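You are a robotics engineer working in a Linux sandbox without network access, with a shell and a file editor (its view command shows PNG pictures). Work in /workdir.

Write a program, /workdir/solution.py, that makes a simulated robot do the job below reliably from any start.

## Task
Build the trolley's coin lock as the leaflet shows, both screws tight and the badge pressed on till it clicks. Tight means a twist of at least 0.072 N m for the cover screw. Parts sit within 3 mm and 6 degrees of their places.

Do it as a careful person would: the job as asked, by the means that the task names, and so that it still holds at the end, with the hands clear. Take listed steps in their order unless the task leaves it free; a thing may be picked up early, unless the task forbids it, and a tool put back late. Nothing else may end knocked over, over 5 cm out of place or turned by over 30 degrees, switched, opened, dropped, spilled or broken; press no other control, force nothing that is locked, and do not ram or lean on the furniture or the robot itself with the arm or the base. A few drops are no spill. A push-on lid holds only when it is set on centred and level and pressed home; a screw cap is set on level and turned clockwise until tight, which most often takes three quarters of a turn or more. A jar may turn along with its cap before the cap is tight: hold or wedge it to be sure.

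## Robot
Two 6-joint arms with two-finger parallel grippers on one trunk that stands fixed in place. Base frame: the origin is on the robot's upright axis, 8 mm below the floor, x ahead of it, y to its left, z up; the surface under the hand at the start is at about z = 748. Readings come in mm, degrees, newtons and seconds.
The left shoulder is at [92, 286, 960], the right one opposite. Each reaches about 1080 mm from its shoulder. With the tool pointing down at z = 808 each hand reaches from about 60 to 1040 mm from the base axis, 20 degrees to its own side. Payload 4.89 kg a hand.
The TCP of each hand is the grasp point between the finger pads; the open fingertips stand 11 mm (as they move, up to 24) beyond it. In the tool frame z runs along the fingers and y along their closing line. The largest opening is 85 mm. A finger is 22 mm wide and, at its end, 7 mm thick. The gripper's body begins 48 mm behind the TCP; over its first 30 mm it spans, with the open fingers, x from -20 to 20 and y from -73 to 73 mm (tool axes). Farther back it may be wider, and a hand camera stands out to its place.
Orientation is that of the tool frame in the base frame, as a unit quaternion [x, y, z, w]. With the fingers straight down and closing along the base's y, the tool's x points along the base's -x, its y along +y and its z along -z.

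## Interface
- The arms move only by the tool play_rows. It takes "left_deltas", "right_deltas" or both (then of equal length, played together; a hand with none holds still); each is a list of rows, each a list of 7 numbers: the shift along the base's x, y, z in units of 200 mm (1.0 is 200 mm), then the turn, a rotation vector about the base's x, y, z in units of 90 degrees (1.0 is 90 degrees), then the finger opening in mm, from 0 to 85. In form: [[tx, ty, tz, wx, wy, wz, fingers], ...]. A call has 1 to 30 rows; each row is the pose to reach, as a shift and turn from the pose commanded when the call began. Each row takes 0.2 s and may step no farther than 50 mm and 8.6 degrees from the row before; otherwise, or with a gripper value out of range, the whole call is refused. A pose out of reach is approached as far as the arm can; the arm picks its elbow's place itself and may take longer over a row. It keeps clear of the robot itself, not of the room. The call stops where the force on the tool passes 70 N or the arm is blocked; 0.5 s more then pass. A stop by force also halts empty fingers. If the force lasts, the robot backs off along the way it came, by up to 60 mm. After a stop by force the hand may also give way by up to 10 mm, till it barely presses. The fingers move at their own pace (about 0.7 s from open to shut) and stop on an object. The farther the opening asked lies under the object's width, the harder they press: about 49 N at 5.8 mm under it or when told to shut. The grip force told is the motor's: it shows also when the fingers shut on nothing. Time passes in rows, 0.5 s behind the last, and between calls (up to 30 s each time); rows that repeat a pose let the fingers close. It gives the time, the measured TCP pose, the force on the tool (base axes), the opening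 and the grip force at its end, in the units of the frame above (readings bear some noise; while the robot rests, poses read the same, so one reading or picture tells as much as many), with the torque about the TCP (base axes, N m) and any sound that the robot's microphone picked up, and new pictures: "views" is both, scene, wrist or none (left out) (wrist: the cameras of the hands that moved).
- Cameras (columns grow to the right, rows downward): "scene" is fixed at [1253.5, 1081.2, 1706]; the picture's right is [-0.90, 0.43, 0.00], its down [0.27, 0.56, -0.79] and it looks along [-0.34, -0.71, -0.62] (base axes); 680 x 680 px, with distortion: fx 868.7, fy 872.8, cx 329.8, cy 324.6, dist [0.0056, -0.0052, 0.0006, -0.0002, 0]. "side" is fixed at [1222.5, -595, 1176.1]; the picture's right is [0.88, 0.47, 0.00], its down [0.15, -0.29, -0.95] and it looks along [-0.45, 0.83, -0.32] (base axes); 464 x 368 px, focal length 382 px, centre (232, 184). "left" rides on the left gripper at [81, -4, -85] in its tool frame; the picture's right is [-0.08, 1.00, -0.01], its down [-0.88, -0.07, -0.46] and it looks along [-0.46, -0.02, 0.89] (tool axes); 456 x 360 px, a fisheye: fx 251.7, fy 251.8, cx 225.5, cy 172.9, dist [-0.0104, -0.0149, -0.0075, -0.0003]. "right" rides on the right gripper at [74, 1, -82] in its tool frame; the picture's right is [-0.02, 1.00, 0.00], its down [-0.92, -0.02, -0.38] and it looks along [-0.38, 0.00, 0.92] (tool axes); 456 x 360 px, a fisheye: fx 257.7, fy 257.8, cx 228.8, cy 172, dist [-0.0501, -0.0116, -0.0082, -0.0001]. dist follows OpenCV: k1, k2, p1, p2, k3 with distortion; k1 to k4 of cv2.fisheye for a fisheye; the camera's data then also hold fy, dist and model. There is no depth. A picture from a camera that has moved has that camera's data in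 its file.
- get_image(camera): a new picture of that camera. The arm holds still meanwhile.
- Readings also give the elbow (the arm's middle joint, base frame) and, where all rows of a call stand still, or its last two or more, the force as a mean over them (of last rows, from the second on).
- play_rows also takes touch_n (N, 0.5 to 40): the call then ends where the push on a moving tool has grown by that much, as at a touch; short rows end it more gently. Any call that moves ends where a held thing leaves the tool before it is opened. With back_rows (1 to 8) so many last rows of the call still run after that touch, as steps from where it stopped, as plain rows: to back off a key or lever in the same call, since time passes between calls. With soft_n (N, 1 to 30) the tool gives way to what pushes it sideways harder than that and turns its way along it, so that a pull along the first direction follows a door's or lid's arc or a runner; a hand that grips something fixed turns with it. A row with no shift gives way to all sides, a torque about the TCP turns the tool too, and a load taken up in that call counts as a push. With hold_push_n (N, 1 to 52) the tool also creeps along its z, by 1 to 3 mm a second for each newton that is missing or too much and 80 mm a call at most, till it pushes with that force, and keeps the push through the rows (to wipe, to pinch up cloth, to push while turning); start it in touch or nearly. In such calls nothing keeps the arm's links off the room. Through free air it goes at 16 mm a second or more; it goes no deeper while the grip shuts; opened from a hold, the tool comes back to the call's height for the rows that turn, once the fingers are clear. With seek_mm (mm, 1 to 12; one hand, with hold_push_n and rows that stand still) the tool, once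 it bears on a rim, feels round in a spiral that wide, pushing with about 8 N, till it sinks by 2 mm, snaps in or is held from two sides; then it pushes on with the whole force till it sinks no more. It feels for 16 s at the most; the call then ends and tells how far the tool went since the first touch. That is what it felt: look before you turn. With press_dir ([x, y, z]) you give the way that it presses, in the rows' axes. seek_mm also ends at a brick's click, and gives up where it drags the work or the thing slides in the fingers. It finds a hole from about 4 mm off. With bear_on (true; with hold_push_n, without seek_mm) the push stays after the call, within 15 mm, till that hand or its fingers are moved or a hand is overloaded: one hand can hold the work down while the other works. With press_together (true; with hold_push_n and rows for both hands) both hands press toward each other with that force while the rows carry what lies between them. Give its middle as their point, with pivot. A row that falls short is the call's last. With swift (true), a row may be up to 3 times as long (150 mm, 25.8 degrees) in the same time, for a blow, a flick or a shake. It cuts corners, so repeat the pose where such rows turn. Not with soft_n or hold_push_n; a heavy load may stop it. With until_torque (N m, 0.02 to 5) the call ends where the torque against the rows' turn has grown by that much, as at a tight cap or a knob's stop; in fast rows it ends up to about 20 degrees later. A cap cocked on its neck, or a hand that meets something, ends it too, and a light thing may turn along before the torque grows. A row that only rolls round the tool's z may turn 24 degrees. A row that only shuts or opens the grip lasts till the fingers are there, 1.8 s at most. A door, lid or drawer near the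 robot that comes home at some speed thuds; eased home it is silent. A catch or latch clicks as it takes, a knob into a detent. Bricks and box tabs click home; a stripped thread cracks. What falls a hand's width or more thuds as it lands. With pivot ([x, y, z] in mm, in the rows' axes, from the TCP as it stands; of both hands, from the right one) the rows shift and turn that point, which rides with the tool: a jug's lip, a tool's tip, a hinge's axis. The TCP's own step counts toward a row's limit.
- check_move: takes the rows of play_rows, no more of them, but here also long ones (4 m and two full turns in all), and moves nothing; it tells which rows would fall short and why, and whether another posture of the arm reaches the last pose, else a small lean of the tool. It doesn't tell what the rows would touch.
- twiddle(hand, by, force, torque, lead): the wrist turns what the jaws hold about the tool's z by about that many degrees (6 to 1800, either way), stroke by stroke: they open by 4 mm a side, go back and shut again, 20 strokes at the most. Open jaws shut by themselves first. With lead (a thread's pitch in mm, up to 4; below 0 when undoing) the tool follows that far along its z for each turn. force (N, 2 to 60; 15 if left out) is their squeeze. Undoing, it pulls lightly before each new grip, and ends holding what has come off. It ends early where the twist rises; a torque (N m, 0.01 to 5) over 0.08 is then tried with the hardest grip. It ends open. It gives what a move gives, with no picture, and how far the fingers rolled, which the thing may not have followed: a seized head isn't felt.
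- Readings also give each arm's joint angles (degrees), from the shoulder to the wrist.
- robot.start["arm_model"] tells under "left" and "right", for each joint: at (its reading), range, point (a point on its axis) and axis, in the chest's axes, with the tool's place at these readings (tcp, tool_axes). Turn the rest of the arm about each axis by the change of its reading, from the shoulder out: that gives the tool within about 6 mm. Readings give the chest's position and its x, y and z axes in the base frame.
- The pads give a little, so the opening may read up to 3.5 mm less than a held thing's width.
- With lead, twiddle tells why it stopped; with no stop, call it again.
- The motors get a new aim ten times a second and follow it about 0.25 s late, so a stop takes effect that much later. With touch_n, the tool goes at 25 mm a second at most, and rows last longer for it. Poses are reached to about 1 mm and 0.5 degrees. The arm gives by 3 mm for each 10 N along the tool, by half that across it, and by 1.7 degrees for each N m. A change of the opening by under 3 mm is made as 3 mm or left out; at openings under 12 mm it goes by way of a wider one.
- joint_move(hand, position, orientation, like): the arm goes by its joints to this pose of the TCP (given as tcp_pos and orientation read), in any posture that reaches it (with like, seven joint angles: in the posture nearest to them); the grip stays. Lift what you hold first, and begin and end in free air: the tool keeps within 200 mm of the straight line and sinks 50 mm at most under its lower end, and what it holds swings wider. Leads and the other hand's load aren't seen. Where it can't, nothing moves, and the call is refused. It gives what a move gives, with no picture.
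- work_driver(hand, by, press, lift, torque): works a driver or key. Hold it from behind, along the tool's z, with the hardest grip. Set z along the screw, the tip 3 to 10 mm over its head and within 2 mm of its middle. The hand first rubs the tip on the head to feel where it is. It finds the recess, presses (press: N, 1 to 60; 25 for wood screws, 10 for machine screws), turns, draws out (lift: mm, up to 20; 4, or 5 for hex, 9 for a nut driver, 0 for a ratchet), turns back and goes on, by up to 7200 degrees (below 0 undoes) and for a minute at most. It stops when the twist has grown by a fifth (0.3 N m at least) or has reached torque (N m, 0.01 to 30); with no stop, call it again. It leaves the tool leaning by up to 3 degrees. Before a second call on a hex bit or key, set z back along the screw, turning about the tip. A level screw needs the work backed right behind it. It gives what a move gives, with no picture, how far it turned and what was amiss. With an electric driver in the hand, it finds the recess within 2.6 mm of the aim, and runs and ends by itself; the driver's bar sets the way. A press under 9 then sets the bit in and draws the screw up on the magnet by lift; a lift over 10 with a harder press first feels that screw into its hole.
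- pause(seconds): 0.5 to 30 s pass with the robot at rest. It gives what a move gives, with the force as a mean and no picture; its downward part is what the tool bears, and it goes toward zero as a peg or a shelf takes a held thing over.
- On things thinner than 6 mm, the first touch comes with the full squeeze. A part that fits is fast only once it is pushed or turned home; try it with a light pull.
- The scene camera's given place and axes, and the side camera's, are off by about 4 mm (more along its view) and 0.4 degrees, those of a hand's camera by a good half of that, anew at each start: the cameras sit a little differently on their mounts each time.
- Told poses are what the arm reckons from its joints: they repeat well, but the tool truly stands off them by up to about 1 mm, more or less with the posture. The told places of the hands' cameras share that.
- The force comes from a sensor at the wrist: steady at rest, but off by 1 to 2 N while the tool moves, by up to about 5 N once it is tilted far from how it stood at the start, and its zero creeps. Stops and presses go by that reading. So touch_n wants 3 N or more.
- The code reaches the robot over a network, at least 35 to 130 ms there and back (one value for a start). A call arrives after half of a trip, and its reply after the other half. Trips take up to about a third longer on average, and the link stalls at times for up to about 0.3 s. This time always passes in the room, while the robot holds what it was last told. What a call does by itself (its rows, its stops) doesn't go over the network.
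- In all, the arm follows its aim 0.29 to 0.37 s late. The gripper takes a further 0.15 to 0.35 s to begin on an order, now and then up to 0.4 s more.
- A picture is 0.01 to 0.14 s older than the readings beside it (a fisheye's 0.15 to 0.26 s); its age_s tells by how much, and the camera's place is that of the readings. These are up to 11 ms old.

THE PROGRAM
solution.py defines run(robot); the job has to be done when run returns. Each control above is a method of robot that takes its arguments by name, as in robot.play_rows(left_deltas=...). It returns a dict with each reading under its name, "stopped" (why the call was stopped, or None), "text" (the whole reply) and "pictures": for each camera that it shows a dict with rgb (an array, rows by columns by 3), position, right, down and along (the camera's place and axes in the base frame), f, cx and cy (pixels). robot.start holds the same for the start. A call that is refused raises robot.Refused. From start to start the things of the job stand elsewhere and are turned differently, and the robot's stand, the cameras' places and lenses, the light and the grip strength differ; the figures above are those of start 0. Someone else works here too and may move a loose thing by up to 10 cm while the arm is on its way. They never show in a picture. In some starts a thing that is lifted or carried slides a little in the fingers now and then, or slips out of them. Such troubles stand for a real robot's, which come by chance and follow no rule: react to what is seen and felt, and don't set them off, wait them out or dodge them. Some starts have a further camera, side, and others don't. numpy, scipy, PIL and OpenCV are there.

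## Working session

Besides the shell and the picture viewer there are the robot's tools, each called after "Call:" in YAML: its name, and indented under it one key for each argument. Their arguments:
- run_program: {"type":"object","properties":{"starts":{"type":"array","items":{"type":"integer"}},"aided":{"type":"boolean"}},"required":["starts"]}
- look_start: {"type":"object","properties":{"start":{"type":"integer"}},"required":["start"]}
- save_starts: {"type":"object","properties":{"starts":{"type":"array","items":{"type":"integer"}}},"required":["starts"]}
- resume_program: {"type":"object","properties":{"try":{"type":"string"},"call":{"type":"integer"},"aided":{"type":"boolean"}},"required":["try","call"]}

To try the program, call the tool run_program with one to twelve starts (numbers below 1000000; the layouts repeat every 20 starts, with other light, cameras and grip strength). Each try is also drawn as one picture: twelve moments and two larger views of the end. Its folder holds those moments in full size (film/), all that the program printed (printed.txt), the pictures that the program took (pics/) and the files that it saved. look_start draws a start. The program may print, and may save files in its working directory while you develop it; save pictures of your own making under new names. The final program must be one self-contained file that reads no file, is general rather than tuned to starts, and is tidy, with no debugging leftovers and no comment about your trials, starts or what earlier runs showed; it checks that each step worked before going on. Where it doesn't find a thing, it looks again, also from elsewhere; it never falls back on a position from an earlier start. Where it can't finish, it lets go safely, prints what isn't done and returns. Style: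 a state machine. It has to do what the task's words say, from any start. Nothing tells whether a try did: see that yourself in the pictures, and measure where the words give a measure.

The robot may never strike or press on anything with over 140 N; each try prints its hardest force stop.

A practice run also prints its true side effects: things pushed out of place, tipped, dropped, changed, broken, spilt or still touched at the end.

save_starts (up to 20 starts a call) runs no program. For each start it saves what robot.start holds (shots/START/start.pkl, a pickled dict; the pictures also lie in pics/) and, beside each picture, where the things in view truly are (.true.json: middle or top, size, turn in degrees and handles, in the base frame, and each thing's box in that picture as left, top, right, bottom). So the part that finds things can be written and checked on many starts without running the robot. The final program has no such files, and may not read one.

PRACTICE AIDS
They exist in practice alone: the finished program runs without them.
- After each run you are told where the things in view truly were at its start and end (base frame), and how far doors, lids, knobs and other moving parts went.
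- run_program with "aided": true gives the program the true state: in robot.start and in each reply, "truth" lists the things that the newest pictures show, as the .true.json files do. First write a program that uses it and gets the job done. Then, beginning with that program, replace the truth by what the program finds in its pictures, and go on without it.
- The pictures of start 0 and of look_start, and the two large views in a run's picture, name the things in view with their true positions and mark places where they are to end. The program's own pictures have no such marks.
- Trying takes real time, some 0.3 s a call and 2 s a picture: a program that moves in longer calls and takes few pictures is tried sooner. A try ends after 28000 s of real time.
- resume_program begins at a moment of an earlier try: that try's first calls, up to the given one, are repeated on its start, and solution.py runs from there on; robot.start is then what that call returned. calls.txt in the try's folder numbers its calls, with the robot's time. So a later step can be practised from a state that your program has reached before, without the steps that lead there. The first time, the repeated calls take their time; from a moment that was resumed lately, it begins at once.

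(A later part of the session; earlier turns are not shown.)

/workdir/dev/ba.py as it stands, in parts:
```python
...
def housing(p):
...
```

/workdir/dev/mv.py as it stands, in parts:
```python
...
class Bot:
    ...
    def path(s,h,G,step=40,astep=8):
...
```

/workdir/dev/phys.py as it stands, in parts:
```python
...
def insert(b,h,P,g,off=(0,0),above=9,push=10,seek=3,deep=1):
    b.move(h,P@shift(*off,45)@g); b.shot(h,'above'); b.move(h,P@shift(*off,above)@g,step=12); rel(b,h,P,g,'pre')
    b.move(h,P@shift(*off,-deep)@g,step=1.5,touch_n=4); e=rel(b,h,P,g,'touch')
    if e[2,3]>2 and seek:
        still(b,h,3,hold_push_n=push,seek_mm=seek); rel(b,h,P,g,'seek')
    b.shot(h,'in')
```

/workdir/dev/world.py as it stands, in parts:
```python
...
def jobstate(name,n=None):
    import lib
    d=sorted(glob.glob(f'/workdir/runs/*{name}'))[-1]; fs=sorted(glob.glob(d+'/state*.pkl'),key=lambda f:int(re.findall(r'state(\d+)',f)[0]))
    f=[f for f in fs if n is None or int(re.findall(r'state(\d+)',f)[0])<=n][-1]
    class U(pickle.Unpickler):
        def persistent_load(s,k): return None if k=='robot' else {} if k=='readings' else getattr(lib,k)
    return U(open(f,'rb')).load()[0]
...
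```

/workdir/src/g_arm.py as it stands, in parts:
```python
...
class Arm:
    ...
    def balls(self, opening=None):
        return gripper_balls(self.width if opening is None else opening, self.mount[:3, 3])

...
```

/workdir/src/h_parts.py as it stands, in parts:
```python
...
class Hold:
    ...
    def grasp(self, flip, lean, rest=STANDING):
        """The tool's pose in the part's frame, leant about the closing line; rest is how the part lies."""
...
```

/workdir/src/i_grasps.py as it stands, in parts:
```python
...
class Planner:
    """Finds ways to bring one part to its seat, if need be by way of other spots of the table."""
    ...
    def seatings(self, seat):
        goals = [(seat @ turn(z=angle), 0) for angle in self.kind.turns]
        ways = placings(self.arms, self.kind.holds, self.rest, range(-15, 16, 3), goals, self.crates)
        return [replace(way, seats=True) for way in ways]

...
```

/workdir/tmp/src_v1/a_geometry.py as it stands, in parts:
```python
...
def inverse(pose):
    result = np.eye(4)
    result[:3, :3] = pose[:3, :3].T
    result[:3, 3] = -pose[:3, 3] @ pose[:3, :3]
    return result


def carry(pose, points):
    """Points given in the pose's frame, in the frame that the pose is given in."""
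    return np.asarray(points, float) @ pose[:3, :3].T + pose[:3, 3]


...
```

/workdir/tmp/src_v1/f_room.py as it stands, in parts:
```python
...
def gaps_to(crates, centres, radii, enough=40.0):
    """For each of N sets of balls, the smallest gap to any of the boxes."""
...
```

```bash
cd /workdir && cat src/b_shapes.py src/d_view.py src/d_vsearch.py
```

```text
# ---------------------------------------------------------------------------
# Shapes: upright prisms that are added or cut away, and their edges
# ---------------------------------------------------------------------------


def box(x0, x1, y0, y1):
    x0, x1, y0, y1 = min(x0, x1), max(x0, x1), min(y0, y1), max(y0, y1)
    return np.array([[x0, y0], [x1, y0], [x1, y1], [x0, y1]], float)


def oblong(x, y, length, width):
    return box(x - length / 2, x + length / 2, y - width / 2, y + width / 2)


def disc(x, y, diameter, corners=24):
    angles = np.arange(corners) * 2 * np.pi / corners
    return np.stack([np.cos(angles), np.sin(angles)], 1) * diameter / 2 + [x, y]


def around(*radii):
    """The origin, and points in rings about it."""
    return np.concatenate([[(0, 0)], *(disc(0, 0, 2 * radius, 4 + 6 * ring) for ring, radius in enumerate(radii))])


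def solid(outline, low, high):
    return np.asarray(outline, float), low, high, True


def hollow(outline, low, high):
    return np.asarray(outline, float), low, high, False


def outline_edges(outline, z):
    ring = np.c_[outline, np.full(len(outline), z)]
    return np.stack([ring, np.roll(ring, -1, 0)], 1)


def side_normals(outline):
    sides = np.roll(outline, -1, 0) - outline
    return unit(np.c_[sides[:, 1], -sides[:, 0], np.zeros(len(sides))])


def wireframe(prisms, marks):
    """All edges as pairs of ends, with the normals of the two faces that meet there."""
    ends, faces = [], []
    for outline, low, high, _ in prisms:
        sides = side_normals(outline)
        up = np.tile([0.0, 0.0, 1.0], (len(outline), 1))
        bottom, top = outline_edges(outline, low), outline_edges(outline, high)
        ends += [bottom, top, np.stack([bottom[:, 0], top[:, 0]], 1)]
        faces += [np.stack(pair, 1) for pair in ((sides, -up), (sides, up), (np.roll(sides, 1, 0), sides))]
    for outline, z in marks:
        ends.append(outline_edges(np.asarray(outline, float), z))
        faces.append(np.tile([0.0, 0.0, 1.0], (len(outline), 2, 1)))
    return np.concatenate(ends), np.concatenate(faces)


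class Shape:
    """A rigid thing made of convex upright prisms; marks are outlines printed on a top face.

    tint is its colour on the colour wheel, with grey in the middle and pure red at (1, 0),
    and bevel the radius to which its edges are rounded.
    """

    def __init__(self, prisms, marks=(), tint=(0.03, 0.06), bevel=0.0, spacing=1.5, cell=0.25):
        self.prisms, self.tint, self.bevel, self.cell = prisms, np.array(tint, float), bevel, cell
        self.corners = np.concatenate([outline_edges(o, z)[:, 0] for o, *zs, adds in prisms if adds for z in zs])
        self.low, self.high = self.corners.min(0), self.corners.max(0)
        self.middle, self.radius = (self.low + self.high) / 2, norm(self.high - self.low) / 2
        self._map_heights()
        self._sample_edges(*wireframe(prisms, marks), spacing)

    @staticmethod
    def _within(outline, points):
        normals = side_normals(outline)[:, :2]
        return (points[..., :2] @ normals.T <= (outline * normals).sum(1)).all(-1)

    def _map_heights(self):
        spans = [np.arange(self.low[i] - self.cell / 2, self.high[i] + self.cell, self.cell) for i in (0, 1)]
        grid = np.stack(np.meshgrid(*spans, indexing="ij"), -1)
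        self.floor, self.roof = np.full(grid.shape[:2], 1e6), np.full(grid.shape[:2], -1e6)
        for outline, low, high, adds in self.prisms:
            here = self._within(outline, grid)
            if adds:
                self.floor[here] = np.minimum(self.floor[here], low)
                self.roof[here] = np.maximum(self.roof[here], high)
            else:
                from_above, from_below = here & (self.roof <= high), here & (self.floor >= low)
                self.roof[from_above] = np.minimum(self.roof[from_above], low)
                self.floor[from_below] = np.maximum(self.floor[from_below], high)
        inner = ndimage.distance_transform_edt(self.roof > self.floor) * self.cell > 2
        columns = np.dstack([grid, self.floor, self.roof])[inner]
        x, y, low, high = columns[np.linspace(0, len(columns) - 1, 60).astype(int)].T
        self.core = np.stack([x, y, low + (high - low) * np.resize([0.9, 0.75, 0.6], 60)], 1)

    def _holds_exactly(self, points):
        inside = np.zeros(points.shape[:-1], bool)
        for outline, low, high, adds in self.prisms:
            inside[self._within(outline, points) & (points[..., 2] > low) & (points[..., 2] < high)] = adds
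        return inside

    def _sample_edges(self, ends, faces, spacing):
        """Keeps the stretches of the wireframe that are true creases, limbs of round faces, or print."""
        counts = np.maximum(1, np.round(norm(ends[:, 1] - ends[:, 0]) / spacing)).astype(int)
        edge = np.repeat(np.arange(len(ends)), counts)
        part = np.concatenate([(np.arange(n) + 0.5) / n for n in counts])[:, None]
        points = ends[edge, 0] * (1 - part) + ends[edge, 1] * part
        first, second = faces[edge, 0], faces[edge, 1]
        bend = (first * second).sum(1)
        printed, smooth = bend > 0.9999, (bend > 0.8) & (bend <= 0.9999)
        probes = np.stack([unit(a * first + b * second) for a in (1, -1) for b in (1, -1)], 1)
        filled = self._holds_exactly(points[:, None] + 0.05 * probes)
        keep = printed | np.where(smooth, filled[:, 0] != filled[:, 3], filled.sum(1) % 2 == 1)
        outward = np.where(printed[:, None], first, unit((probes * ~filled[..., None]).sum(1)))
        self.edge, self.part, self.points = edge[keep], part[keep], points[keep]
        self.rounded = ((filled.sum(1) == 1) & (bend < 0.5))[keep]
        self.tangents = unit(ends[:, 1] - ends[:, 0])[self.edge]
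        self.faces, self.smooth, self.printed, self.outward = faces[self.edge], smooth[keep], printed[keep], outward[keep]

    def resting(self, up):
        """The pose in which the shape lies on the plane z = 0 with a direction of its own pointing up."""
        x, y, z = unit(up)
        pose = turn(*unit([y + 1e-9, -x]) * math.degrees(math.acos(z)))
        return shift(z=-carry(pose, self.corners)[:, 2].min()) @ pose

    def holds(self, points):
        """Which points, given in the shape's own frame, lie in its material."""
        cells = np.floor((points[..., :2] - self.low[:2]) / self.cell).astype(int) + 1
        i, j = (np.clip(cells[..., k], 0, self.roof.shape[k] - 1) for k in (0, 1))
        return (points[..., 2] > self.floor[i, j]) & (points[..., 2] < self.roof[i, j])

    def hides(self, points, eye):
        """Which points the shape hides from an eye; all in the shape's own frame."""
        rays = unit(eye - points) + 1e-9
        near, far = (self.low - points) / rays, (self.high - points) / rays
        enter = np.maximum(np.minimum(near, far).max(1), 0)
        leave = np.minimum(np.maximum(near, far).min(1), norm(eye - points))
        hidden = leave > enter
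        steps = enter[hidden, None] + (leave - enter)[hidden, None] * np.linspace(0.02, 0.99, 32) ** 1.5
        hidden[hidden] = self.holds(points[hidden, None] + steps[..., None] * rays[hidden, None]).any(1)
        return hidden

    def seen_from(self, eye):
        """The indices of the edge points that show from an eye in the shape's own frame."""
        facing = np.einsum("nki,ni->nk", self.faces, eye - self.points)
        shown = np.flatnonzero(~self.smooth | (facing[:, 0] * facing[:, 1] < 0))
        return shown[~self.hides(self.points[shown] + 1.2 * self.cell * self.outward[shown], eye)]

    def as_seen(self, index, eye):
        """Where these edge points show from an eye, once the edges are rounded."""
        points, outward = self.points[index], self.outward[index]
        limb = unit(np.cross(self.tangents[index], eye - points))
        lean = (limb * outward).sum(1, keepdims=True)
        normals = np.where(np.abs(lean) > math.sqrt(0.5), np.sign(lean) * limb, outward)
        return points + self.bevel * self.rounded[index, None] * (normals - math.sqrt(2) * outward)
# ---------------------------------------------------------------------------
# Pictures, and fitting a shape's edges to them
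# ---------------------------------------------------------------------------


class View:
    """One picture with its camera. blinds are the crates that may stand before the lens."""

    def __init__(self, picture, correction=np.eye(4), blinds=()):
        self.rgb = np.asarray(picture["rgb"], np.uint8)
        self.told = shift(*picture["position"])
        left, _, right = np.linalg.svd(np.array([picture[axis] for axis in ("right", "down", "along")], float).T)
        self.told[:3, :3] = left @ right
        self.pose = self.told @ correction
        self.focal = np.array([picture["f"], picture.get("fy", picture["f"])], float)
        self.centre = np.array([picture["cx"], picture["cy"]], float)
        self.fisheye = picture.get("model") == "fisheye"
        self.dist = np.r_[picture.get("dist", []), np.zeros(5)][:5]
        self.blinds = list(blinds)
        smooth = cv2.GaussianBlur(self.rgb.astype(np.float32), (0, 0), 0.5)
        self.slopes = [cv2.Scharr(smooth, -1, *order) / 32 for order in ((1, 0), (0, 1))]

    @property
    def eye(self):
        return self.pose[:3, 3]

    def within(self, frame):
        """The same picture, with its camera given in another frame."""
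        other = copy.copy(self)
        other.pose, other.blinds = inverse(frame) @ self.pose, [(into @ frame, half) for into, half in self.blinds]
        return other

    def project(self, points, pose=None):
        local = carry(inverse(self.pose if pose is None else pose), points)
        k = self.dist
        if self.fisheye:
            radius = np.maximum(np.hypot(local[..., 0], local[..., 1]), 1e-9)
            angle = np.minimum(np.arctan2(radius, local[..., 2]), 1.3)
            square = angle * angle
            bent = angle * (1 + square * (k[0] + square * (k[1] + square * (k[2] + square * k[3]))))
            return local[..., :2] * (bent / radius)[..., None] * self.focal + self.centre
        depth = np.maximum(local[..., 2], 1e-6)
        x, y = np.clip(local[..., 0] / depth, -1.2, 1.2), np.clip(local[..., 1] / depth, -1.2, 1.2)
        square = x * x + y * y
        gain = 1 + square * (k[0] + square * (k[1] + square * k[4]))
        bent = [x * gain + 2 * k[2] * x * y + k[3] * (square + 2 * x * x),
                y * gain + 2 * k[3] * x * y + k[2] * (square + 2 * y * y)]
        return np.stack(bent, -1) * self.focal + self.centre

    def covers(self, pixels, margin=3):
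        """Which pixels lie in the picture and, for a fisheye, in its lit circle."""
        size = np.array(self.rgb.shape[1::-1])
        inside = ((pixels > margin) & (pixels < size - 1 - margin)).all(-1)
        return inside & (norm(pixels - self.centre) < 0.51 * size[0] - margin) if self.fisheye else inside

    def sees(self, points, blinds=()):
        """Which points lie in the picture with nothing known in front of them."""
        seen = self.covers(self.project(points))
        for into, half in [*self.blinds, *blinds]:
            eye = carry(into, self.eye)
            rays = carry(into, points[seen]) - eye + 1e-9
            near, far = (-half - eye) / rays, (half - eye) / rays
            enter, leave = np.minimum(near, far).max(-1), np.maximum(near, far).min(-1)
            seen[seen] = np.maximum(enter, 0) >= np.minimum(leave, 1)
        return seen

    def colours(self, points):
        return sample(self.rgb, self.project(points)).astype(np.float32)


def sample(image, pixels, way=cv2.INTER_LINEAR):
    flat = np.asarray(pixels, np.float32).reshape(-1, 2)
    rows = np.concatenate([flat, np.zeros((512 - len(flat) % 512, 2), np.float32)]).reshape(-1, 512, 2)
    values = cv2.remap(image, rows, None, way, borderMode=cv2.BORDER_REPLICATE)
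    return values.reshape(-1, *image.shape[2:])[:len(flat)].reshape(*np.shape(pixels)[:-1], *image.shape[2:])


class EdgeMatch:
    """Where a picture shows an edge next to each visible edge point of a shape."""

    def __init__(self, view, shape, pose, reach, blinds=()):
        eye = carry(inverse(pose), view.eye)
        index = shape.seen_from(eye)
        self.index = index[view.sees(carry(pose, shape.points[index]), blinds)]
        self.view, self.points = view, shape.as_seen(self.index, eye)
        pixels = view.project(carry(pose, self.points))
        along = view.project(carry(pose, self.points + 0.1 * shape.tangents[self.index])) - pixels
        scale = view.focal[0] / norm(carry(pose, shape.middle) - view.eye)
        length = np.minimum(norm(along) / (0.1 * scale), 1.0)
        along = unit(along)
        self.normals = np.stack([-along[:, 1], along[:, 0]], 1)

        steps = np.arange(-reach - 0.5, reach + 0.6, 0.5)
        line = pixels[:, None] + steps[:, None] * self.normals[:, None]
        patch = line[None] + np.array([-1.0, 0.0, 1.0])[:, None, None, None] * along[:, None]
        dx, dy = (sample(slope, patch, cv2.INTER_CUBIC).mean(0) for slope in view.slopes)
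        across = norm(dx * self.normals[:, None, :1] + dy * self.normals[:, None, 1:])
        lengthwise = norm(dx * along[:, None, :1] + dy * along[:, None, 1:])
        inner = across[:, 1:-1]
        peaks = (inner >= across[:, :-2]) & (inner > across[:, 2:]) & (inner > 1.5 * lengthwise[:, 1:-1])
        appeal = peaks * inner / (inner + 12) * np.exp(-0.5 * (steps[1:-1] / (0.8 * reach)) ** 2)
        rows, best = np.arange(len(pixels)), appeal.argmax(1)
        before, top, after = (across[rows, best + k] for k in range(3))
        offset = steps[best + 1] + 0.25 * (before - after) / np.minimum(before - 2 * top + after, -1e-6)
        self.found = pixels + np.clip(offset, -reach - 1, reach + 1)[:, None] * self.normals
        self.strength = peaks[rows, best] * top**4 / (top**4 + 4.0**4)
        self.share = length * np.where(self._crowded(pixels, along), 0.25, 1.0)

    def _crowded(self, pixels, along):
        """Points whose edge blurs into a neighbouring parallel one."""
        crowded = np.zeros(len(pixels), bool)
        a, b = cKDTree(pixels).query_pairs(3.2, output_type="ndarray").T
        apart = np.abs(((pixels[a] - pixels[b]) * self.normals[a]).sum(1))
        close = (np.abs((along[a] * along[b]).sum(1)) > 0.98) & (apart > 0.5) & (apart < 2.6)
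        crowded[a[close]] = crowded[b[close]] = True
        return crowded

    def errors(self, pose, camera=None):
        return ((self.view.project(carry(pose, self.points), camera) - self.found) * self.normals).sum(1)


def settle(errors_at, values, spread, weights, scale):
    """Robust least squares on pixel errors, with the values held near zero by their spread."""
    errors = errors_at(values)
    slopes = np.stack([(errors_at(values + step) - errors) / 0.01 for step in 0.01 * np.eye(len(values))], 1)
    stiffness, change = 1 / np.square(spread), np.zeros(len(values))
    for _ in range(5):
        trust = weights / (1 + ((errors + slopes @ change) / scale) ** 2) ** 2
        change = -np.linalg.solve((slopes.T * trust) @ slopes + np.diag(stiffness),
                                  slopes.T @ (trust * errors) + stiffness * values)
    return values + change


def nudged(pose, values, centre=(0, 0, 0)):
    """The pose shifted along, and turned about, the base's axes through a point of its own."""
    about = shift(*carry(pose, centre))
    return shift(*values[:3]) @ about @ turn(*values[3:6]) @ inverse(about) @ pose


def support_of(matches, errors):
    """The share of the expected edges that the pictures show where they should be."""
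    share = np.concatenate([match.share for match in matches])
    strength = np.concatenate([match.strength for match in matches])
    return float((share * strength * np.exp(-0.5 * (errors / 0.8) ** 2)).sum() / (share.sum() + 2))


def fit(shape, guess, views, spread, reaches=(4, 3, 2, 1.5), blinds=(), pivot=None):
    """Moves a guessed pose onto the edges in the views. Returns the pose and its support (0 to 1).

    spread tells how freely it shifts along the base's axes and turns about them, through its pivot or middle.
    """
    values, pose_at = np.zeros(6), functools.partial(nudged, guess, centre=shape.middle if pivot is None else pivot)

    def errors_at(trial):
        pose = pose_at(trial)
        return np.concatenate([match.errors(pose) for match in matches])

    for reach in reaches:
        matches = [EdgeMatch(view, shape, pose_at(values), reach, blinds) for view in views]
        weights = np.concatenate([match.share * match.strength for match in matches])
        values = settle(errors_at, values, np.asarray(spread, float), weights, 0.7 * reach)
    return pose_at(values), support_of(matches, errors_at(values))


def best_fit(shape, guesses, views, spread, blinds=(), pivot=None):
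    """Fits from the most promising of several guesses."""
    rough = [fit(shape, guess, views, spread, (5, 3), blinds, pivot) for guess in guesses]
    return fit(shape, max(rough, key=lambda result: result[1])[0], views, spread, blinds=blinds, pivot=pivot)
# ---------------------------------------------------------------------------
# Searching pictures for a shape
# ---------------------------------------------------------------------------

ON_TABLE = (3, 3, 0.01, 0.01, 0.01, 5)
CUBE_RIM = np.concatenate([np.linspace(a, b, 10) for a, b in outline_edges(box(-1, 1, -1, 1), 1)])
CUBE_FACES = np.array([np.roll(CUBE_RIM * side, axis, 1) for axis in range(3) for side in (1, -1)])


def open_pixels(view, crates):
    """Which pixels of a view show neither its own gripper nor one of the crates."""
    mask = view.covers(np.indices(view.rgb.shape[1::-1]).T).astype(np.uint8, order="C")
    for into, half in [*view.blinds, *crates]:
        for face in view.project(carry(inverse(into), CUBE_FACES * half)):
            cv2.fillPoly(mask, [np.round(face).astype(np.int32)], 0)
    return cv2.erode(mask, np.ones((3, 3)))


def nearest_views(views, points, crates=(), count=3):
    """The views that show most of the points, from closest by."""
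    merits = [view.sees(points, crates).mean() ** 2 / norm(view.eye - points.mean(0)) for view in views]
    return [views[i] for i in np.argsort(merits)[::-1][:count] if merits[i] > 0.55 * max(merits)]


def tones(colours):
    """Colours as their tint, a point on the colour wheel, and the logarithm of their brightness."""
    brightness = colours.max(-1, keepdims=True) + 5.0
    return np.concatenate([colours @ [[1, 0], [-0.5, 0.866], [-0.5, -0.866]] / brightness, np.log(brightness)], -1)


def likeness(shape, pose, views, crates=()):
    """How well the colour at a pose goes with the shape's own, also where a gleam pales it, from 0 to 1."""
    points = carry(pose, shape.core)
    colours = np.concatenate([view.colours(points[view.sees(points, crates)]) for view in views] + [np.zeros((0, 3))])
    if not len(colours):
        return 0.0
    miss = norm(tones(np.median(colours, 0))[:2] - np.outer(np.linspace(0.7, 1.1, 9), shape.tint)).min()
    return 1 / (1 + (miss / 0.23) ** 6)


class Sweep:
    """The level edges that some views show over a patch of the table, leaving out what the crates cover."""

    def __init__(self, views, middle, half, cell, crates=()):
        self.views, self.cell, self.crates, self.spectra = views, cell, crates, {}
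        counts = [fft.next_fast_len(int(2 * h / cell)) for h in np.broadcast_to(half, 2)]
        self.grid = (np.moveaxis(np.indices(counts), 0, -1) - np.divide(counts, 2)) * cell + middle[:2]
        self.tensors = []
        for view in views:
            dx, dy = view.slopes
            tensor = np.stack([dx * dx, dx * dy, dy * dy], -1).sum(2)
            tensor /= tensor[..., :1] + tensor[..., 2:] + 50
            self.tensors.append(np.dstack([tensor, np.ones_like(dx[..., 0])]) * open_pixels(view, crates)[..., None])

    def spectrum(self, z):
        """The Fourier transform of the edges at a height, each given by twice the angle of its normal."""
        if z not in self.spectra:
            edges, weights = 0, 0.05
            for view, tensor in zip(self.views, self.tensors):
                pixels = view.project(np.insert(self.grid, 2, z, -1)).astype(np.float32)
                (xu, yu), (xv, yv) = (np.moveaxis(slope, -1, 0) for slope in np.gradient(pixels, axis=(0, 1)))
                xx, xy, yy, shown = np.moveaxis(cv2.remap(tensor, pixels, None, cv2.INTER_LINEAR), -1, 0)
                x, y, weight = xu + 1j * xv, yu + 1j * yv, np.abs(xu * yv - xv * yu)
                doubled = xx * x * x + 2 * xy * x * y + yy * y * y
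                edges, weights = edges + doubled * (weight * (xx + yy) / (np.abs(doubled) + 1e-6)), weights + weight * shown
            self.spectra[z] = fft.fft2(edges / weights)
        return self.spectra[z]

    def guesses(self, shape, rest, yaws, count):
        """Scored poses at which the shape's upper edges show; rest gives its height and the face that it lies on."""
        eyes = carry(inverse(rest), [(x, y, 5000) for x, y in [(20, 30), *disc(0, 0, 3000, 5)]])
        above, *around = [shape.seen_from(eye) for eye in eyes]
        index = np.union1d(above[shape.smooth[above]], functools.reduce(np.intersect1d, around))
        index = index[np.abs(shape.tangents[index] @ rest[2, :3]) < 0.3]
        rest = shift(*-carry(rest, shape.middle)[:2]) @ rest
        points, tangents = carry(rest, shape.points[index]), shape.tangents[index] @ rest[:2, :3].T @ [1, 1j]
        heights = np.round(points[:, 2] / (2 * self.cell)) * 2 * self.cell
        best, best_yaw = np.zeros((2, *self.grid.shape[:2]))
        for yaw in np.arange(*yaws, min(12, 150 * self.cell / shape.radius)):
            cells, product = np.round(carry(turn(z=yaw), points)[:, :2] / self.cell).astype(int), 0
            for z in np.unique(heights):
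                stamp = np.zeros(best.shape, np.complex64)
                np.add.at(stamp, tuple(cells[heights == z].T), -(tangents[heights == z] * 1j ** (yaw / 90)) ** 2)
                product = product + self.spectrum(z) * fft.fft2(stamp).conj()
            scores = fft.ifft2(product).real / len(points)
            best, best_yaw = np.maximum(best, scores), np.where(scores > best, yaw, best_yaw)
        peaks = sorted(zip(*np.nonzero((best == ndimage.maximum_filter(best, 7)) & (best > 0.1))), key=lambda at: -best[at])
        return [(level(*self.grid[at], 0, best_yaw[at]) @ rest, best[at]) for at in peaks[:count]]

    def find(self, shape, rest, yaws=(0, 360), spread=ON_TABLE, count=4):
        """Fitted poses of the shape with their merits (0 to 1), the best first."""
        hopes, found = [], []
        for pose, score in self.guesses(shape, rest, yaws, 10 * count):
            views = nearest_views(self.views, carry(pose, shape.core), self.crates)
            hopes.append((score * likeness(shape, pose, views, self.crates), pose, views))
        for hope, pose, views in sorted(hopes, key=lambda entry: -entry[0])[:count]:
            if hope > 0.05:
                turned = [nudged(pose, (0, 0, 0, 0, 0, yaw), shape.middle) for yaw in np.arange(0, yaws[1] - yaws[0], 90)]
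                pose, support = best_fit(shape, turned, views, spread, self.crates)
                if gaps_to(self.crates, carry(pose, shape.core)[None], 0)[0] > 0:
                    found.append((pose, support * likeness(shape, pose, views, self.crates)))
        return sorted(found, key=lambda entry: -entry[1])
```

```bash
cd /workdir && cat dev/tracer.py dev/world.py dev/cache.py dev/tr.py dev/res.sh dev/sub.py tmp/plan.py tmp/two.sh; ls runs | tail -30
```

```text
"""runs the production job with logging: trace.txt (detail), log.pkl (pictures), fits.pkl"""
import lib,pickle,os,time,traceback,builtins
from lib import *
np.set_printoptions(suppress=True,precision=1,linewidth=200)
F=None; LOG=[]; FITS=[]; N=[0]; LAST={}; T0=time.time()
def tr(*a): print(*a,file=F,flush=True)
def vb(show,*a): tr(('' if show else '.')+a[0],*a[1:])
def f1(v): return '('+','.join(f'{x:.1f}'.replace('-0.0','0').replace('0.0','0') if abs(x)<.05 else f'{x:.1f}' for x in v)+')'
def d6(e): return f1(e[:3,3])+(f1(rotation_of(e)) if norm(rotation_of(e))>1 else '')
SKIP=r'(time_s|left_|right_|chest|taken|hardest press|stops so far|(left|right) joints allow|stopped in row.*as much as was asked|mean force|.*sank and bears again)'
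JOB=None; WAT={}
def watch():
    h=JOB and JOB.hands
    if not h or not h.load or 'truth' not in LAST: WAT.clear(); return
    T=shift(*LAST[h.arm.hand+'_tcp_pos']); T[:3,:3]=Rotation.from_quat(LAST[h.arm.hand+'_orientation']).as_matrix(); k=h.load.kind
    c=[t for t in LAST['truth'] if t['name'] in(k.name,'electric cross '+k.name)]
    if not c: return
    t=min(c,key=lambda t:norm(t['centre']-T[:3,3])); p=carry(inverse(T),t['centre']); ti=t.get('tilt',0)
    if 'p' not in WAT: WAT.update(p=p,t=ti)
    elif norm(p-WAT['p'])>2.5: tr('  SLID',N[0],f1(p-WAT['p']),'tilt',WAT['t'],ti); WAT.update(p=p,t=ti)
class Rec:
    def __init__(s,r): s.r=r; s.start=r.start; s.Refused=r.Refused; LAST.update(r.start)
    def __getattr__(s,n):
        if n.startswith('__'): raise AttributeError(n)
        f=getattr(s.r,n)
        def g(**k):
            N[0]+=1; r=f(**k); LAST.update(r)
            for l in r['text'].split('\n'):
                if not re.match(SKIP,l): vb(not re.match('turned|stopped: the twist',l),'    >',l.split('; the commanded')[0][:330])
            watch()
            if n=='get_image':
                p=r['pictures'][k['camera']]; LOG.append(dict(tag=LAST.get('tag'),call=N[0],cam=k['camera'],pic=p,read={a:b for a,b in LAST.items() if a not in('pictures','arm_model','text')}))
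            return r
        return g
def wrapm(cls,name,fn):
    old=getattr(cls,name); setattr(cls,name,functools.wraps(old)(lambda s,*a,**k:fn(old,s,*a,**k)))
_fit=lib.fit; SUP=[]
def fit2(shape,guess,views,spread,reaches=(4,3,2,1.5),blinds=(),pivot=None):
    r=_fit(shape,guess,views,spread,reaches,blinds,pivot)
    if len(reaches)>2: SUP.append(r)
    return r
lib.fit=fit2
def name(sh): return next((k for k,v in vars(lib).items() if v is sh),None)
def rec(sh,T,views,what): FITS.extend(dict(view=v.idx,cam=v.pose,shape=name(sh),pose=T,what=what) for v in views)
def tru(kind,T,frame):
    m=carry(T,kind.shape.middle); c=[t for t in LAST.get('truth',[]) if t['name']==kind.name or t['name']=='electric cross '+kind.name]
    if kind is SCREWDRIVER: m=carry(T,[0,0,48.5]); c=[t for t in LAST.get('truth',[]) if t['name'].endswith('shaft')]
    if not c: return ''
    t=min(c,key=lambda t:norm(t['centre']-m)); return 'true'+f1((t['centre']-m)@frame[:3,:3])+f"y{wrap(t.get('yaw',0)-90-yaw_of(T),180):.0f}t{t.get('tilt')}"
def pl(old,s,poses,**k):
    r=old(s,poses,**k); e=inverse(s.aim)@s.tool
    if not k and (norm(e[:3,3])>1.4 or norm(rotation_of(e))>1): vb(norm(e[:3,3])>2,'  miss',N[0],d6(e),f1(s.reading('force')))
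    return r
wrapm(Arm,'play',pl)
def look(old,s): v=old(s); v.idx=len(LOG)-1; return v
wrapm(Arm,'look',look)
def mh(old,s,views,*a):
    H=s.housing; r=old(s,views,*a); vb(SUP[-1][1]<.5 or norm((H-s.housing)[:3,3])>1.6,f'  #{views[-1].idx} housing {SUP[-1][1]:.2f}',d6(inverse(H)@s.housing)); rec(HOUSING,s.housing,views,'housing'); return r
wrapm(Bench,'measure_housing',mh)
def cf(old,s,part,views,*a):
    P=part.pose; r=old(s,part,views,*a)
    if part is JOB.part or not r: (not r or SUP[-1][1]<.55) and tr(f'  #{views[-1].idx} confirm {part.kind.name} {SUP[-1][1]:.2f}','' if r else 'GONE',d6(inverse(P)@SUP[-1][0])); rec(part.kind.shape,SUP[-1][0],views[-1:],'confirm')
    return r
wrapm(Bench,'confirm',cf)
def se(old,s,views,*a):
    u=[p for p in s.loose() if not p.known]; r=old(s,views,*a); vb(len(u)<8 or not all(p.known for p in u),'  search',*[f'{p.kind.name.split()[-1]}'+(f'{p.middle[:2].round().astype(int)}{yaw_of(p.pose):.0f}/{tilt_of(p.pose):.0f}' if p.known else ' MISSING') for p in u])
    for p in u:
        if p.known: rec(p.kind.shape,p.pose,views[-1:],'search')
    return r
wrapm(Bench,'search',se)
def ml(old,s,view):
    P=inverse(s.way.grasp); k=s.load.kind; old(s,view); pt=s.way.hold.point
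    fr=level(*view.tool[:3,3],math.degrees(math.atan2(-view.tool[0,1],view.tool[1,1]))); G=inverse(fr)@view.tool@P; T,su=SUP[-1]; ch=not np.allclose(P,s.in_hand) and k is not SCREWDRIVER
    vb(ch or su<.45,f'  #{view.idx} load {su:.2f}','CH' if ch else '',f1(carry(T,pt)-carry(G,pt))+f1(rotation_of(T@inverse(G))),tru(k,view.tool@s.in_hand,fr)); rec(k.shape,view.tool@s.in_hand,[view],'load')
wrapm(Hands,'measure_load',ml)
def tk(old,s,part,way,*a):
    try: return old(s,part,way,*a)
    finally: vb(way.cost>60 or not s.load or abs(s.arm.width-way.hold.width)>1.2,f'  take {way.arm.hand} cost {way.cost:.0f}',way.arm.linkage.stance(way.start@way.grasp).round().astype(int),way.hold.point,f'w {s.arm.width:.1f}/{way.hold.width} F {s.arm.reading("finger_force")} closer {s.bench.closer}')
wrapm(Hands,'take',tk)
def lo(old,s,goal,*a,**k):
    r=old(s,goal,*a,**k); LAST['goal']=goal; LAST['n']=N[0]; vb(abs(r)>1.8,'  lower',d6(inverse(goal)@s.arm.tool@s.in_hand),'F',f1(s.arm.reading('force'))); return r
wrapm(Hands,'lower',lo)
def rl(old,s,*a,**k):
    if 'goal' in LAST and N[0]>LAST['n']: e=inverse(LAST['goal'])@s.arm.tool@s.in_hand; vb(norm(e[:3,3])>1.8,'  release',d6(e),'F',f1(s.arm.reading('force')))
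    return old(s,*a,**k)
wrapm(Hands,'release',rl)
def ru(old,s,part,views,m):
    r=sorted(old(s,part,views,m),key=lambda e:-e[1]); k=part.kind
    tr('  rummage',[v.idx for v in views],*[f'{me:.2f}@{carry(T,k.shape.middle).round().astype(int)}/{tilt_of(T):.0f}' for T,me in r[:3]],tru(k,r[0][0],np.eye(4)) if r else ''); r and rec(k.shape,r[0][0],views,'search'); return r
wrapm(Bench,'rummage',ru)
def si(old,s,part,goal,views):
    k=len(SUP); r=old(s,part,goal,views); e=inverse(goal)@part.pose
    vb(not r or norm(e[:3,3])>1.7 or norm(rotation_of(e))>2.5 or SUP[k][1]<.55,f'  #{views[-1].idx} sits {r}',*[f'{su:.2f}' for _,su in SUP[k:]],d6(e),tru(part.kind,goal,s.housing)); rec(part.kind.shape,part.pose,views,'inspect'); return r
wrapm(Bench,'sits',si)
class P(pickle.Pickler):
    def persistent_id(s,o):
        if isinstance(o,Rec): return 'robot'
        if isinstance(o,(Kind,Shape)): return name(o)
        if isinstance(o,dict) and 'time_s' in o: return 'readings'
def state(old,s,*a):
    n=old.__name__; k=s.steps[0][0].name if s.steps else ''; LAST['tag']=f'{n} {k}'
    if n not in('next_step','go_on'): tr(f'@{n} {k.split()[-1] if k else k} {N[0]}')
    if n in('go_on','plan'):
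        with open(f'state{N[0]}.pkl','wb') as f: P(f).dump((s,n))
    part=s.part; seat=s.steps[0][1] if s.steps else None
    try: return old(s,*a)
    except Exception as e: tr('  TROUBLE',e); raise
import inspect as _i
for n,f in list(vars(Job).items()):
    if _i.isfunction(f) and n not in('__init__','run') and not n.startswith('_'): wrapm(Job,n,state)
def main(robot,resume=None,body=None):
    global F,JOB
    F=open('trace.txt','w'); R=Rec(robot)
    try:
        if resume:
            rd=dict(robot.start)
            class U(pickle.Unpickler):
                def persistent_load(s,k): return R if k=='robot' else rd if k=='readings' else getattr(lib,k)
            JOB,n=U(open(resume,'rb')).load(); JOB.survey=getattr(JOB,n); N[0]=int(re.findall(r'state(\d+)',resume)[0])
        else: JOB=Job(R)
        body(JOB) if body else JOB.run()
    finally:
        pickle.dump(LOG,open('log.pkl','wb')); pickle.dump(FITS,open('fits.pkl','wb')); tr(f'END calls {N[0]} pics {len(LOG)} t {LAST["time_s"]:.0f} real {time.time()-T0:.0f}')
from ba import *
def things(s):
    th=truth(s); z=min(t['foot_top_z'][0] for t in th if t['name']=='pawl'); o=(s+20)%40; t2=truth(o); z2=min(t['foot_top_z'][0] for t in t2 if t['name']=='pawl')
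    out=[]
    for t in th+[{**t,'centre':[*t['centre'][:2],t['centre'][2]+z-z2]} for t in t2]:
        if not any(t['name']==u['name'] and np.hypot(*(np.array(t['centre'])-u['centre'])[:2])<25 for u in out): out.append(t)
    return out,z
SH={'chain anchor':ANCHOR,'locking slide':SLIDE,'pawl':PAWL,'guide plate':PLATE,'coin drawer':DRAWER,'lock cover':COVER,'coin badge':BADGE,'pawl buffer':BUFFER,'cover screw':SCREW}
def world(s):
    th,z=things(s); W=dict(z=z,parts=[],cartons=[])
    sc=sorted([t for t in th if t['name'] in('cover screw','pawl buffer')],key=lambda t:t['centre'][1]); d=np.array(sc[-1]['centre'])-sc[0]['centre']; yaw=np.degrees(np.arctan2(d[1],d[0]))-90
    W['strip']=level(*sc[0]['centre'][:2],z,yaw); W['housing']=W['strip']@shift(-110,-110,60)
    for t in th:
        n=t['name']; c=t['centre']
        if n in SH:
            sh=SH[n]; W['parts'].append((n,sh,level(*c[:2],z+(3 if sh in(SCREW,BUFFER) else 0),t['yaw']-90)@shift(-sh.middle[0],-sh.middle[1])))
        if n=='electric cross screwdriver': W['driver']=level(*c[:2],z,yaw)
        if n=='leaflet':
            w=max(t['size'][:2]); W['leaflet']=(level(*c[:2],z,wrap(t['yaw']-90,180))@shift(0.22*w),w); W['lt']=t
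        if n=='stock carton': W['cartons'].append((level(*c[:2],z,t['yaw']),t['size']))
    return W
def crates_of(W):
    z=W['z']; C={'table':[crate(shift(z=z),(250,-1200,-100),(1500,1200,0))]}
    L,w=W['leaflet']; C['leaflet']=[crate(L@turn(y=-30),(-8,-w/2,0),(2,w/2,.73*w)),crate(L,(-.45*w,-w/2,0),(4,w/2,4))]
    D=W['driver']; C['block']=[crate(D,(-35,-53,0),(35,137,70)),crate(D,(-17,68,0),(17,102,196))]; C['driver']=[crate(D,(-22,-22,70),(22,22,226))]
    H=W['housing']; C['rig']=[crate(H,(-62.4,-33.4,-60),(62.4,33.4,0)),crate(H,(-20,-114,-60),(20,114,-11)),crate(H,(-42,-114,-60),(42,114,-54))]
    C['strip']=[crate(W['strip'],(-15,-20,0),(15,63,17)),crate(W['strip'],(-15,63,0),(15,155,8))]
    C['cartons']=[crate(T,(-a/2,-b/2,0),(a/2,b/2,h)) for T,(a,b,h) in W['cartons']]
    for i,(n,sh,T) in enumerate(W['parts']): C[i]=[crate(T,sh.low,sh.high)]
    return C
def flat(C,without=()): return [c for k,v in C.items() if k not in without for c in v]
def links(s):
    st=start(s); return {h:Linkage(st['arm_model'][h],np.array(st['chest position'])) for h in('left','right')}
def rundir(s): return sorted(glob.glob(f'/workdir/runs/01[2-4]_start{40+s%20}'))
def fullworld(s):
    global things
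    d=rundir(s)
    if not d: return world(s%20)
    th=[t for L in pickle.load(open(d[-1]+'/world.pkl','rb'))['truth'].values() for t in L]; z=min(t['foot_top_z'][0] for t in th if t['name']=='pawl')
    old=things; things=lambda s:(th,z); W=world(0); things=old; return W
class FakeArm:
    def __init__(s,h,k): s.hand,s.linkage=h,k; s.mount=shift(80,0,-85)
    def balls(s,o): return gripper_balls(o,s.mount[:3,3])
def prism_crates(sh,T,above=-1e9): return [crate(T,[*o.min(0),lo],[*o.max(0),hi]) for o,lo,hi,add in sh.prisms if add and hi>above]
def dataset():
    for d in sorted(glob.glob('/workdir/runs/01[2-4]_start*/world.pkl'),key=lambda d:d.split('start')[1]):
        s=int(d.split('start')[1].split('/')[0]); yield s
def load(s): return pickle.load(open(rundir(s)[-1]+'/log.pkl','rb')),fullworld(s)
def toolof(l,h=None):
    r=l['read']; h=h or l['cam']; T=shift(*r[h+'_tcp_pos']); T[:3,:3]=Rotation.from_quat(r[h+'_orientation']).as_matrix(); return T
def viewof(l,corr=np.eye(4),blind=True):
    if l['cam'] not in('left','right'): return View(l['pic'])
    T=toolof(l); w=min(85,max(0,l['read'][l['cam']+'_grip_width'])); v=View(l['pic'],corr,[crate(T,*e) for e in gripper_crates(w)] if blind else []); v.tool=T; v.width=w; v.key=l['cam']; return v
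def calviews(s):
    "all views of a dataset start, calibrated"
    import os
    L,W=load(s); f=f'/workdir/tmp/corr{s}.pkl'
    if not os.path.exists(f):
        C={}
        for h,k in(('left',3),('right',10)):
            c,su=camera_shift([viewof(l) for l in L[k:k+3]]); C[h]=(c@camera_turn(HOUSING,shift(1,1,-3)@W['housing'],[viewof(l,c) for l in L[k:k+7]]),su)
        pickle.dump(C,open(f,'wb'))
    C=pickle.load(open(f,'rb')); V=[]
    for l in L:
        v=viewof(l,C[l['cam']][0] if l['cam'] in C else np.eye(4)); v.tag=l['tag']; v.key=l['cam']; v.truth=l['read'].get('truth'); V.append(v)
    return V,W,C
def runlog(name):
    d=sorted(glob.glob(f'/workdir/runs/*{name}'))[-1]; return pickle.load(open(d+'/log.pkl','rb'))
def surveyviews(name):
    "calibrated survey views of a traced run"
    L=runlog(name); V={}; C={}
    for h,k in(('left',2),('right',9)):
        C[h]=camera_shift([viewof(l) for l in L[k:k+3]])[0]; V[h]=[viewof(l,C[h]) for l in L[k:k+7]]
    H=find_housing(V['left']+V['right'])
    for h in V:
        C[h]=C[h]@camera_turn(HOUSING,H,V[h])
        for v in V[h]: v.pose=v.told@C[h]
    return V['left']+V['right'],H,C,L
def jobstate(name,n=None):
    import lib
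    d=sorted(glob.glob(f'/workdir/runs/*{name}'))[-1]; fs=sorted(glob.glob(d+'/state*.pkl'),key=lambda f:int(re.findall(r'state(\d+)',f)[0]))
    f=[f for f in fs if n is None or int(re.findall(r'state(\d+)',f)[0])<=n][-1]
    class U(pickle.Unpickler):
        def persistent_load(s,k): return None if k=='robot' else {} if k=='readings' else getattr(lib,k)
    return U(open(f,'rb')).load()[0]
def episodes(names):
    "per grasp: dict(kind shape name, views: first, second, reference, later load views) from traced runs"
    import lib
    for name in names:
        d=sorted(glob.glob(f'/workdir/runs/*{name}'))[-1]; L=runlog(name); FI=pickle.load(open(d+'/fits.pkl','rb')); j=jobstate(name); C={a.hand:a.correction for a in j.hands.arms}
        for f in FI:
            i=f['view']
            if f['what']=='load' and L[i-1]['tag'].split()[0] in('approach','fetch_driver'):
                vs=[viewof(l,C[l['cam']]) for l in L[i-3:i+1]]
                for v,l in zip(vs,L[i-3:i+1]): v.truth=l['read'].get('truth')
                yield dict(run=name,idx=i,shape=f['shape'],views=vs,in_hand=inverse(vs[-1].tool)@f['pose'],bench=j.bench)
"cache of calibrated survey views for all logged starts: get(s)->(V,H,C)"
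import sys,os; sys.path.insert(0,'/workdir/dev')
from world import *
def starts():
    out={}
    for d in sorted(glob.glob('/workdir/runs/*/log.pkl')):
        n=int(d.split('/')[-2][:3]); s=int(d.split('start')[1].split('/')[0]); t=d.replace('log.pkl','trace.txt')
        if 12<=n<=14 or (n>14 and os.path.exists(t) and open(t).read().startswith('survey')): out.setdefault(s,d.split('/')[-2])
    return out
def get(s):
    name=starts()[s]; f=f'/workdir/tmp/sv{s}.pkl'
    if not os.path.exists(f):
        L=runlog(name); o=1 if int(name[:3])<=14 else 0; C={}; V={}
        for h,k in(('left',2+o),('right',9+o)):
            C[h]=camera_shift([viewof(l) for l in L[k:k+3]])[0]; V[h]=[viewof(l,C[h]) for l in L[k:k+7]]
        H=find_housing(V['left']+V['right'])
        for h in V: C[h]=C[h]@camera_turn(HOUSING,H,V[h])
        L=L[2+o:16+o]; H=fit(HOUSING,H,[viewof(l,C[l['cam']]) for l in L],LEVEL)[0]
        pickle.dump((L,H,C),open(f,'wb'))
    L,H,C=pickle.load(open(f,'rb')); return [viewof(l,C[l['cam']]) for l in L],H,C
def trueworld(s,H):
    W=fullworld(s); dz=H[2,3]-60-W['z']; up=shift(z=dz); W['z']+=dz
    for k in('strip','housing','driver'): W[k]=up@W[k]
    W['parts']=[(n,sh,up@T) for n,sh,T in W['parts']]; W['leaflet']=(up@W['leaflet'][0],W['leaflet'][1]); W['cartons']=[(up@T,z) for T,z in W['cartons']]
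    return W
def getbench(s):
    import lib
    class U(pickle.Unpickler):
        def persistent_load(s,k): return getattr(lib,k)
    B=U(open(f'/workdir/tmp/bench{s}.pkl','rb')).load()
    if not hasattr(B,'leaflet'): B.leaflet=B.furniture.pop(0); B.closer=0
    return B,[FakeArm(h,k) for h,k in links(s%20).items()]
def desc(w):
    return f"{w.arm.hand[0].upper()}{w.cost:.0f}/{norm(lean_of(w.start@w.grasp)):.0f}>{norm(lean_of(w.goal@w.grasp)):.0f}"
def chain(B,arms,part,seat,most=5):
    "plans until seated; returns list of ways (None at the end if stuck)"
    out=[]
    for k in range(most):
        w=Planner(arms,B,part).best_way(B.housing@seat,25+10*k); out.append(w)
        if w is None: break
        part.pose=w.goal
        if w.seats: break
    else: out.append(None)
    return out
"tr.py RUN.. : the notable lines of traces (-v: all, optional from-call to-call)"
import sys,glob
v='-v' in sys.argv; A=[a for a in sys.argv[1:] if a!='-v']; lo,hi=(list(map(int,A[1:]))+[9999])[:2] if A[1:] else (0,9999)
for f in sorted(glob.glob(f'/workdir/runs/{A[0]}*/trace.txt')):
    print('=====',f.split('/')[-2]); head=''; n=lo
    for l in open(f):
        if l[0]=='@': head=l.strip(); n=int(l.split()[-1])
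        elif (v or l[0]!='.') and lo<=n<=hi: print(head,l.strip('. \n').replace('tool went since the first touch','').replace('(0,0,','(,')); head=' '
cat > /workdir/solution.py <<X
import sys; sys.path.insert(0,'/workdir/dev')
import tracer${3:+,exp}
def run(robot): tracer.main(robot${1:+,'/workdir/runs/$1/state$2.pkl'}${3:+,exp.$3})
X
def sub(f,a,b):
    f='/workdir/'+f; s=open(f).read(); assert s.count(a)==1,(f,a,s.count(a)); open(f,'w').write(s.replace(a,b))
import sys; sys.path.insert(0,'/workdir/dev')
from cache import *
for s in range(40+int(sys.argv[1]),60,2):
    B,arms=getbench(s); t=time.time(); out=[]
    for kind,seat in STEPS:
        p=B.loose(kind)[0]; c=chain(B,arms,p,seat)
        if len(c)>1 or c[0] is None: out.append(kind.name.split()[-1][:3]+':'+','.join(desc(w) if w else 'NONE' for w in c[:-1]+[w for w in c[-1:] if not w or w.cost>10]))
        p.pose,p.seat=B.housing@seat,seat
    heads=[carry(B.housing@se,SCREW_HEAD) for k,se in STEPS if k is COVER_SCREW]; p.known=False
    w=driver_pickings(arms,B.driver.levelled,heads,B.obstacles(B.driver))
    print(s,*out,'drv',w and (w[0].arm.hand[0],round(w[0].cost),[round(tilt_of(driver_over(w[0].arm,w[0].grasp,h,B.obstacles(B.driver))[1])) for h in heads]),f'{time.time()-t:.0f}s')
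export OMP_NUM_THREADS=1 OPENBLAS_NUM_THREADS=1; cd /workdir; python3 ${1:-tmp/t.py} 0 > tmp/o1 2>&1 & python3 ${1:-tmp/t.py} 1 > tmp/o2 2>&1; wait; cat tmp/o1 tmp/o2
016_start45
017_start42
018_start42
019_start45
020_start45
021_start45
022_start45
023_start60
023_start61
023_start62
023_start63
023_start64
023_start66
024_start63
025_start64
026_start63
027_start42
027_start66
027_start72
027_start79
028_start60
028_start66
028_start67
028_start70
028_start72
028_start75
028_start76
028_start81
028_start83
028_start84
```

```bash
cd /workdir && cat > tmp/t.py <<'E'
import sys; sys.path.insert(0,'/workdir/dev')
from cache import *
for name in ('028_start84','028_start60','028_start76','028_start70'):
    j=jobstate(name); B=j.bench; kind,seat=j.steps[0]; part=j.part; B.closer=0
    P=Planner(j.hands.arms,B,part); goal=B.housing@seat
    print(name,len(P.seatings(goal)),[ (p.kind.name,(inverse(B.housing@p.seat)@p.pose)[:3,3].round(1)) for p in B.parts if p.seat is not None])
    for hold in kind.holds:
        for tips in (4,5):
            h=replace(hold,tips=tips); arm=j.hands.arms[0]
            out=[]
            for lean in (-3,0,3):
                T=goal@h.grasp(0,lean); balls=arm.balls(41); r=carry(T,balls[:,:3])
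                g=[(round(gaps_to([c],r[None],balls[:,3])[0],1),i) for i,c in enumerate(P.crates)]; g.sort(); c=P.crates[g[0][1]]
                out.append((g[0][0],(inverse(B.housing)@inverse(c[0]))[:3,3].round(0).tolist()))
            print('  ',hold.point,tips,out)
E
python tmp/t.py
```

```text
028_start84 0 [('pawl buffer', array([-0.3,  0.2, -0. ])), ('pawl buffer', array([ 0.1, -0.7,  0. ])), ('chain anchor', array([0.4, 0.3, 0. ])), ('locking slide', array([ 0.2,  0.5, -0.1]))]
   (-12, 7, 8) 4 [(np.float64(-0.3), [-44.0, 0.0, 3.0]), (np.float64(-0.2), [-44.0, 0.0, 3.0]), (np.float64(0.2), [-44.0, 0.0, 3.0])]
   (-12, 7, 8) 5 [(np.float64(-0.1), [-44.0, 0.0, 3.0]), (np.float64(0.1), [-44.0, 0.0, 3.0]), (np.float64(0.2), [-44.0, 0.0, 3.0])]
   (-12, -7, 8) 4 [(np.float64(-4.4), [-44.0, 0.0, 3.0]), (np.float64(-4.4), [-44.0, 0.0, 3.0]), (np.float64(-4.4), [-44.0, 0.0, 3.0])]
   (-12, -7, 8) 5 [(np.float64(-4.3), [-44.0, 0.0, 3.0]), (np.float64(-4.4), [-44.0, 0.0, 3.0]), (np.float64(-3.7), [-44.0, 0.0, 3.0])]
028_start60 0 [('pawl buffer', array([ 0. , -0.5, -0.1])), ('pawl buffer', array([-0.6,  0.1, -0.1])), ('chain anchor', array([-0.4, -0. ,  0. ])), ('locking slide', array([ 0.2,  0.3, -0.2])), ('pawl', array([ 0.3, -0.1, -0.3]))]
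   (-12, 7, 8) 4 [(np.float64(-3.6), [-44.0, -0.0, 3.0]), (np.float64(-3.8), [-44.0, -0.0, 3.0]), (np.float64(-3.7), [-44.0, -0.0, 3.0])]
   (-12, 7, 8) 5 [(np.float64(-3.6), [-44.0, -0.0, 3.0]), (np.float64(-3.6), [-44.0, -0.0, 3.0]), (np.float64(-3.6), [-44.0, -0.0, 3.0])]
   (-12, -7, 8) 4 [(np.float64(0.4), [-44.0, -0.0, 3.0]), (np.float64(0.0), [-44.0, -0.0, 3.0]), (np.float64(-0.1), [-44.0, -0.0, 3.0])]
   (-12, -7, 8) 5 [(np.float64(0.4), [-44.0, -0.0, 3.0]), (np.float64(0.2), [-44.0, -0.0, 3.0]), (np.float64(0.1), [-44.0, -0.0, 3.0])]
028_start76 0 [('pawl buffer', array([ 0.4, -0. ,  0. ])), ('pawl buffer', array([ 0.1,  0.6, -0. ])), ('chain anchor', array([ 0.1, -0. , -0.1])), ('locking slide', array([-0. , -0. , -0.4])), ('pawl', array([ 0.2, -0.2,  0.4]))]
   (-12, 7, 8) 4 [(np.float64(-4.1), [-44.0, -0.0, 2.0]), (np.float64(-4.1), [-44.0, -0.0, 2.0]), (np.float64(-4.1), [-44.0, -0.0, 2.0])]
   (-12, 7, 8) 5 [(np.float64(-3.6), [-44.0, -0.0, 2.0]), (np.float64(-4.1), [-44.0, -0.0, 2.0]), (np.float64(-4.1), [-44.0, -0.0, 2.0])]
   (-12, -7, 8) 4 [(np.float64(0.4), [-44.0, -0.0, 2.0]), (np.float64(0.0), [-44.0, -0.0, 2.0]), (np.float64(-0.1), [-44.0, -0.0, 2.0])]
   (-12, -7, 8) 5 [(np.float64(0.4), [-44.0, -0.0, 2.0]), (np.float64(0.3), [-44.0, -0.0, 2.0]), (np.float64(0.2), [-44.0, -0.0, 2.0])]
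028_start70 0 [('pawl buffer', array([ 0.1, -0.2, -0. ])), ('pawl buffer', array([-0.4,  0.2, -0. ])), ('chain anchor', array([ 0.2, -0.2,  0.1])), ('locking slide', array([-0.4, -0.4,  0.2])), ('pawl', array([ 0.2, -0.1,  0.1]))]
   (-12, 7, 8) 4 [(np.float64(-4.2), [-44.0, -0.0, 3.0]), (np.float64(-4.2), [-44.0, -0.0, 3.0]), (np.float64(-4.2), [-44.0, -0.0, 3.0])]
   (-12, 7, 8) 5 [(np.float64(-3.8), [-44.0, -0.0, 3.0]), (np.float64(-4.2), [-44.0, -0.0, 3.0]), (np.float64(-4.2), [-44.0, -0.0, 3.0])]
   (-12, -7, 8) 4 [(np.float64(0.2), [-44.0, -0.0, 3.0]), (np.float64(-0.2), [-44.0, -0.0, 3.0]), (np.float64(-0.3), [-44.0, -0.0, 3.0])]
   (-12, -7, 8) 5 [(np.float64(0.3), [-44.0, -0.0, 3.0]), (np.float64(0.1), [-44.0, -0.0, 3.0]), (np.float64(-0.1), [-44.0, -0.0, 3.0])]
```

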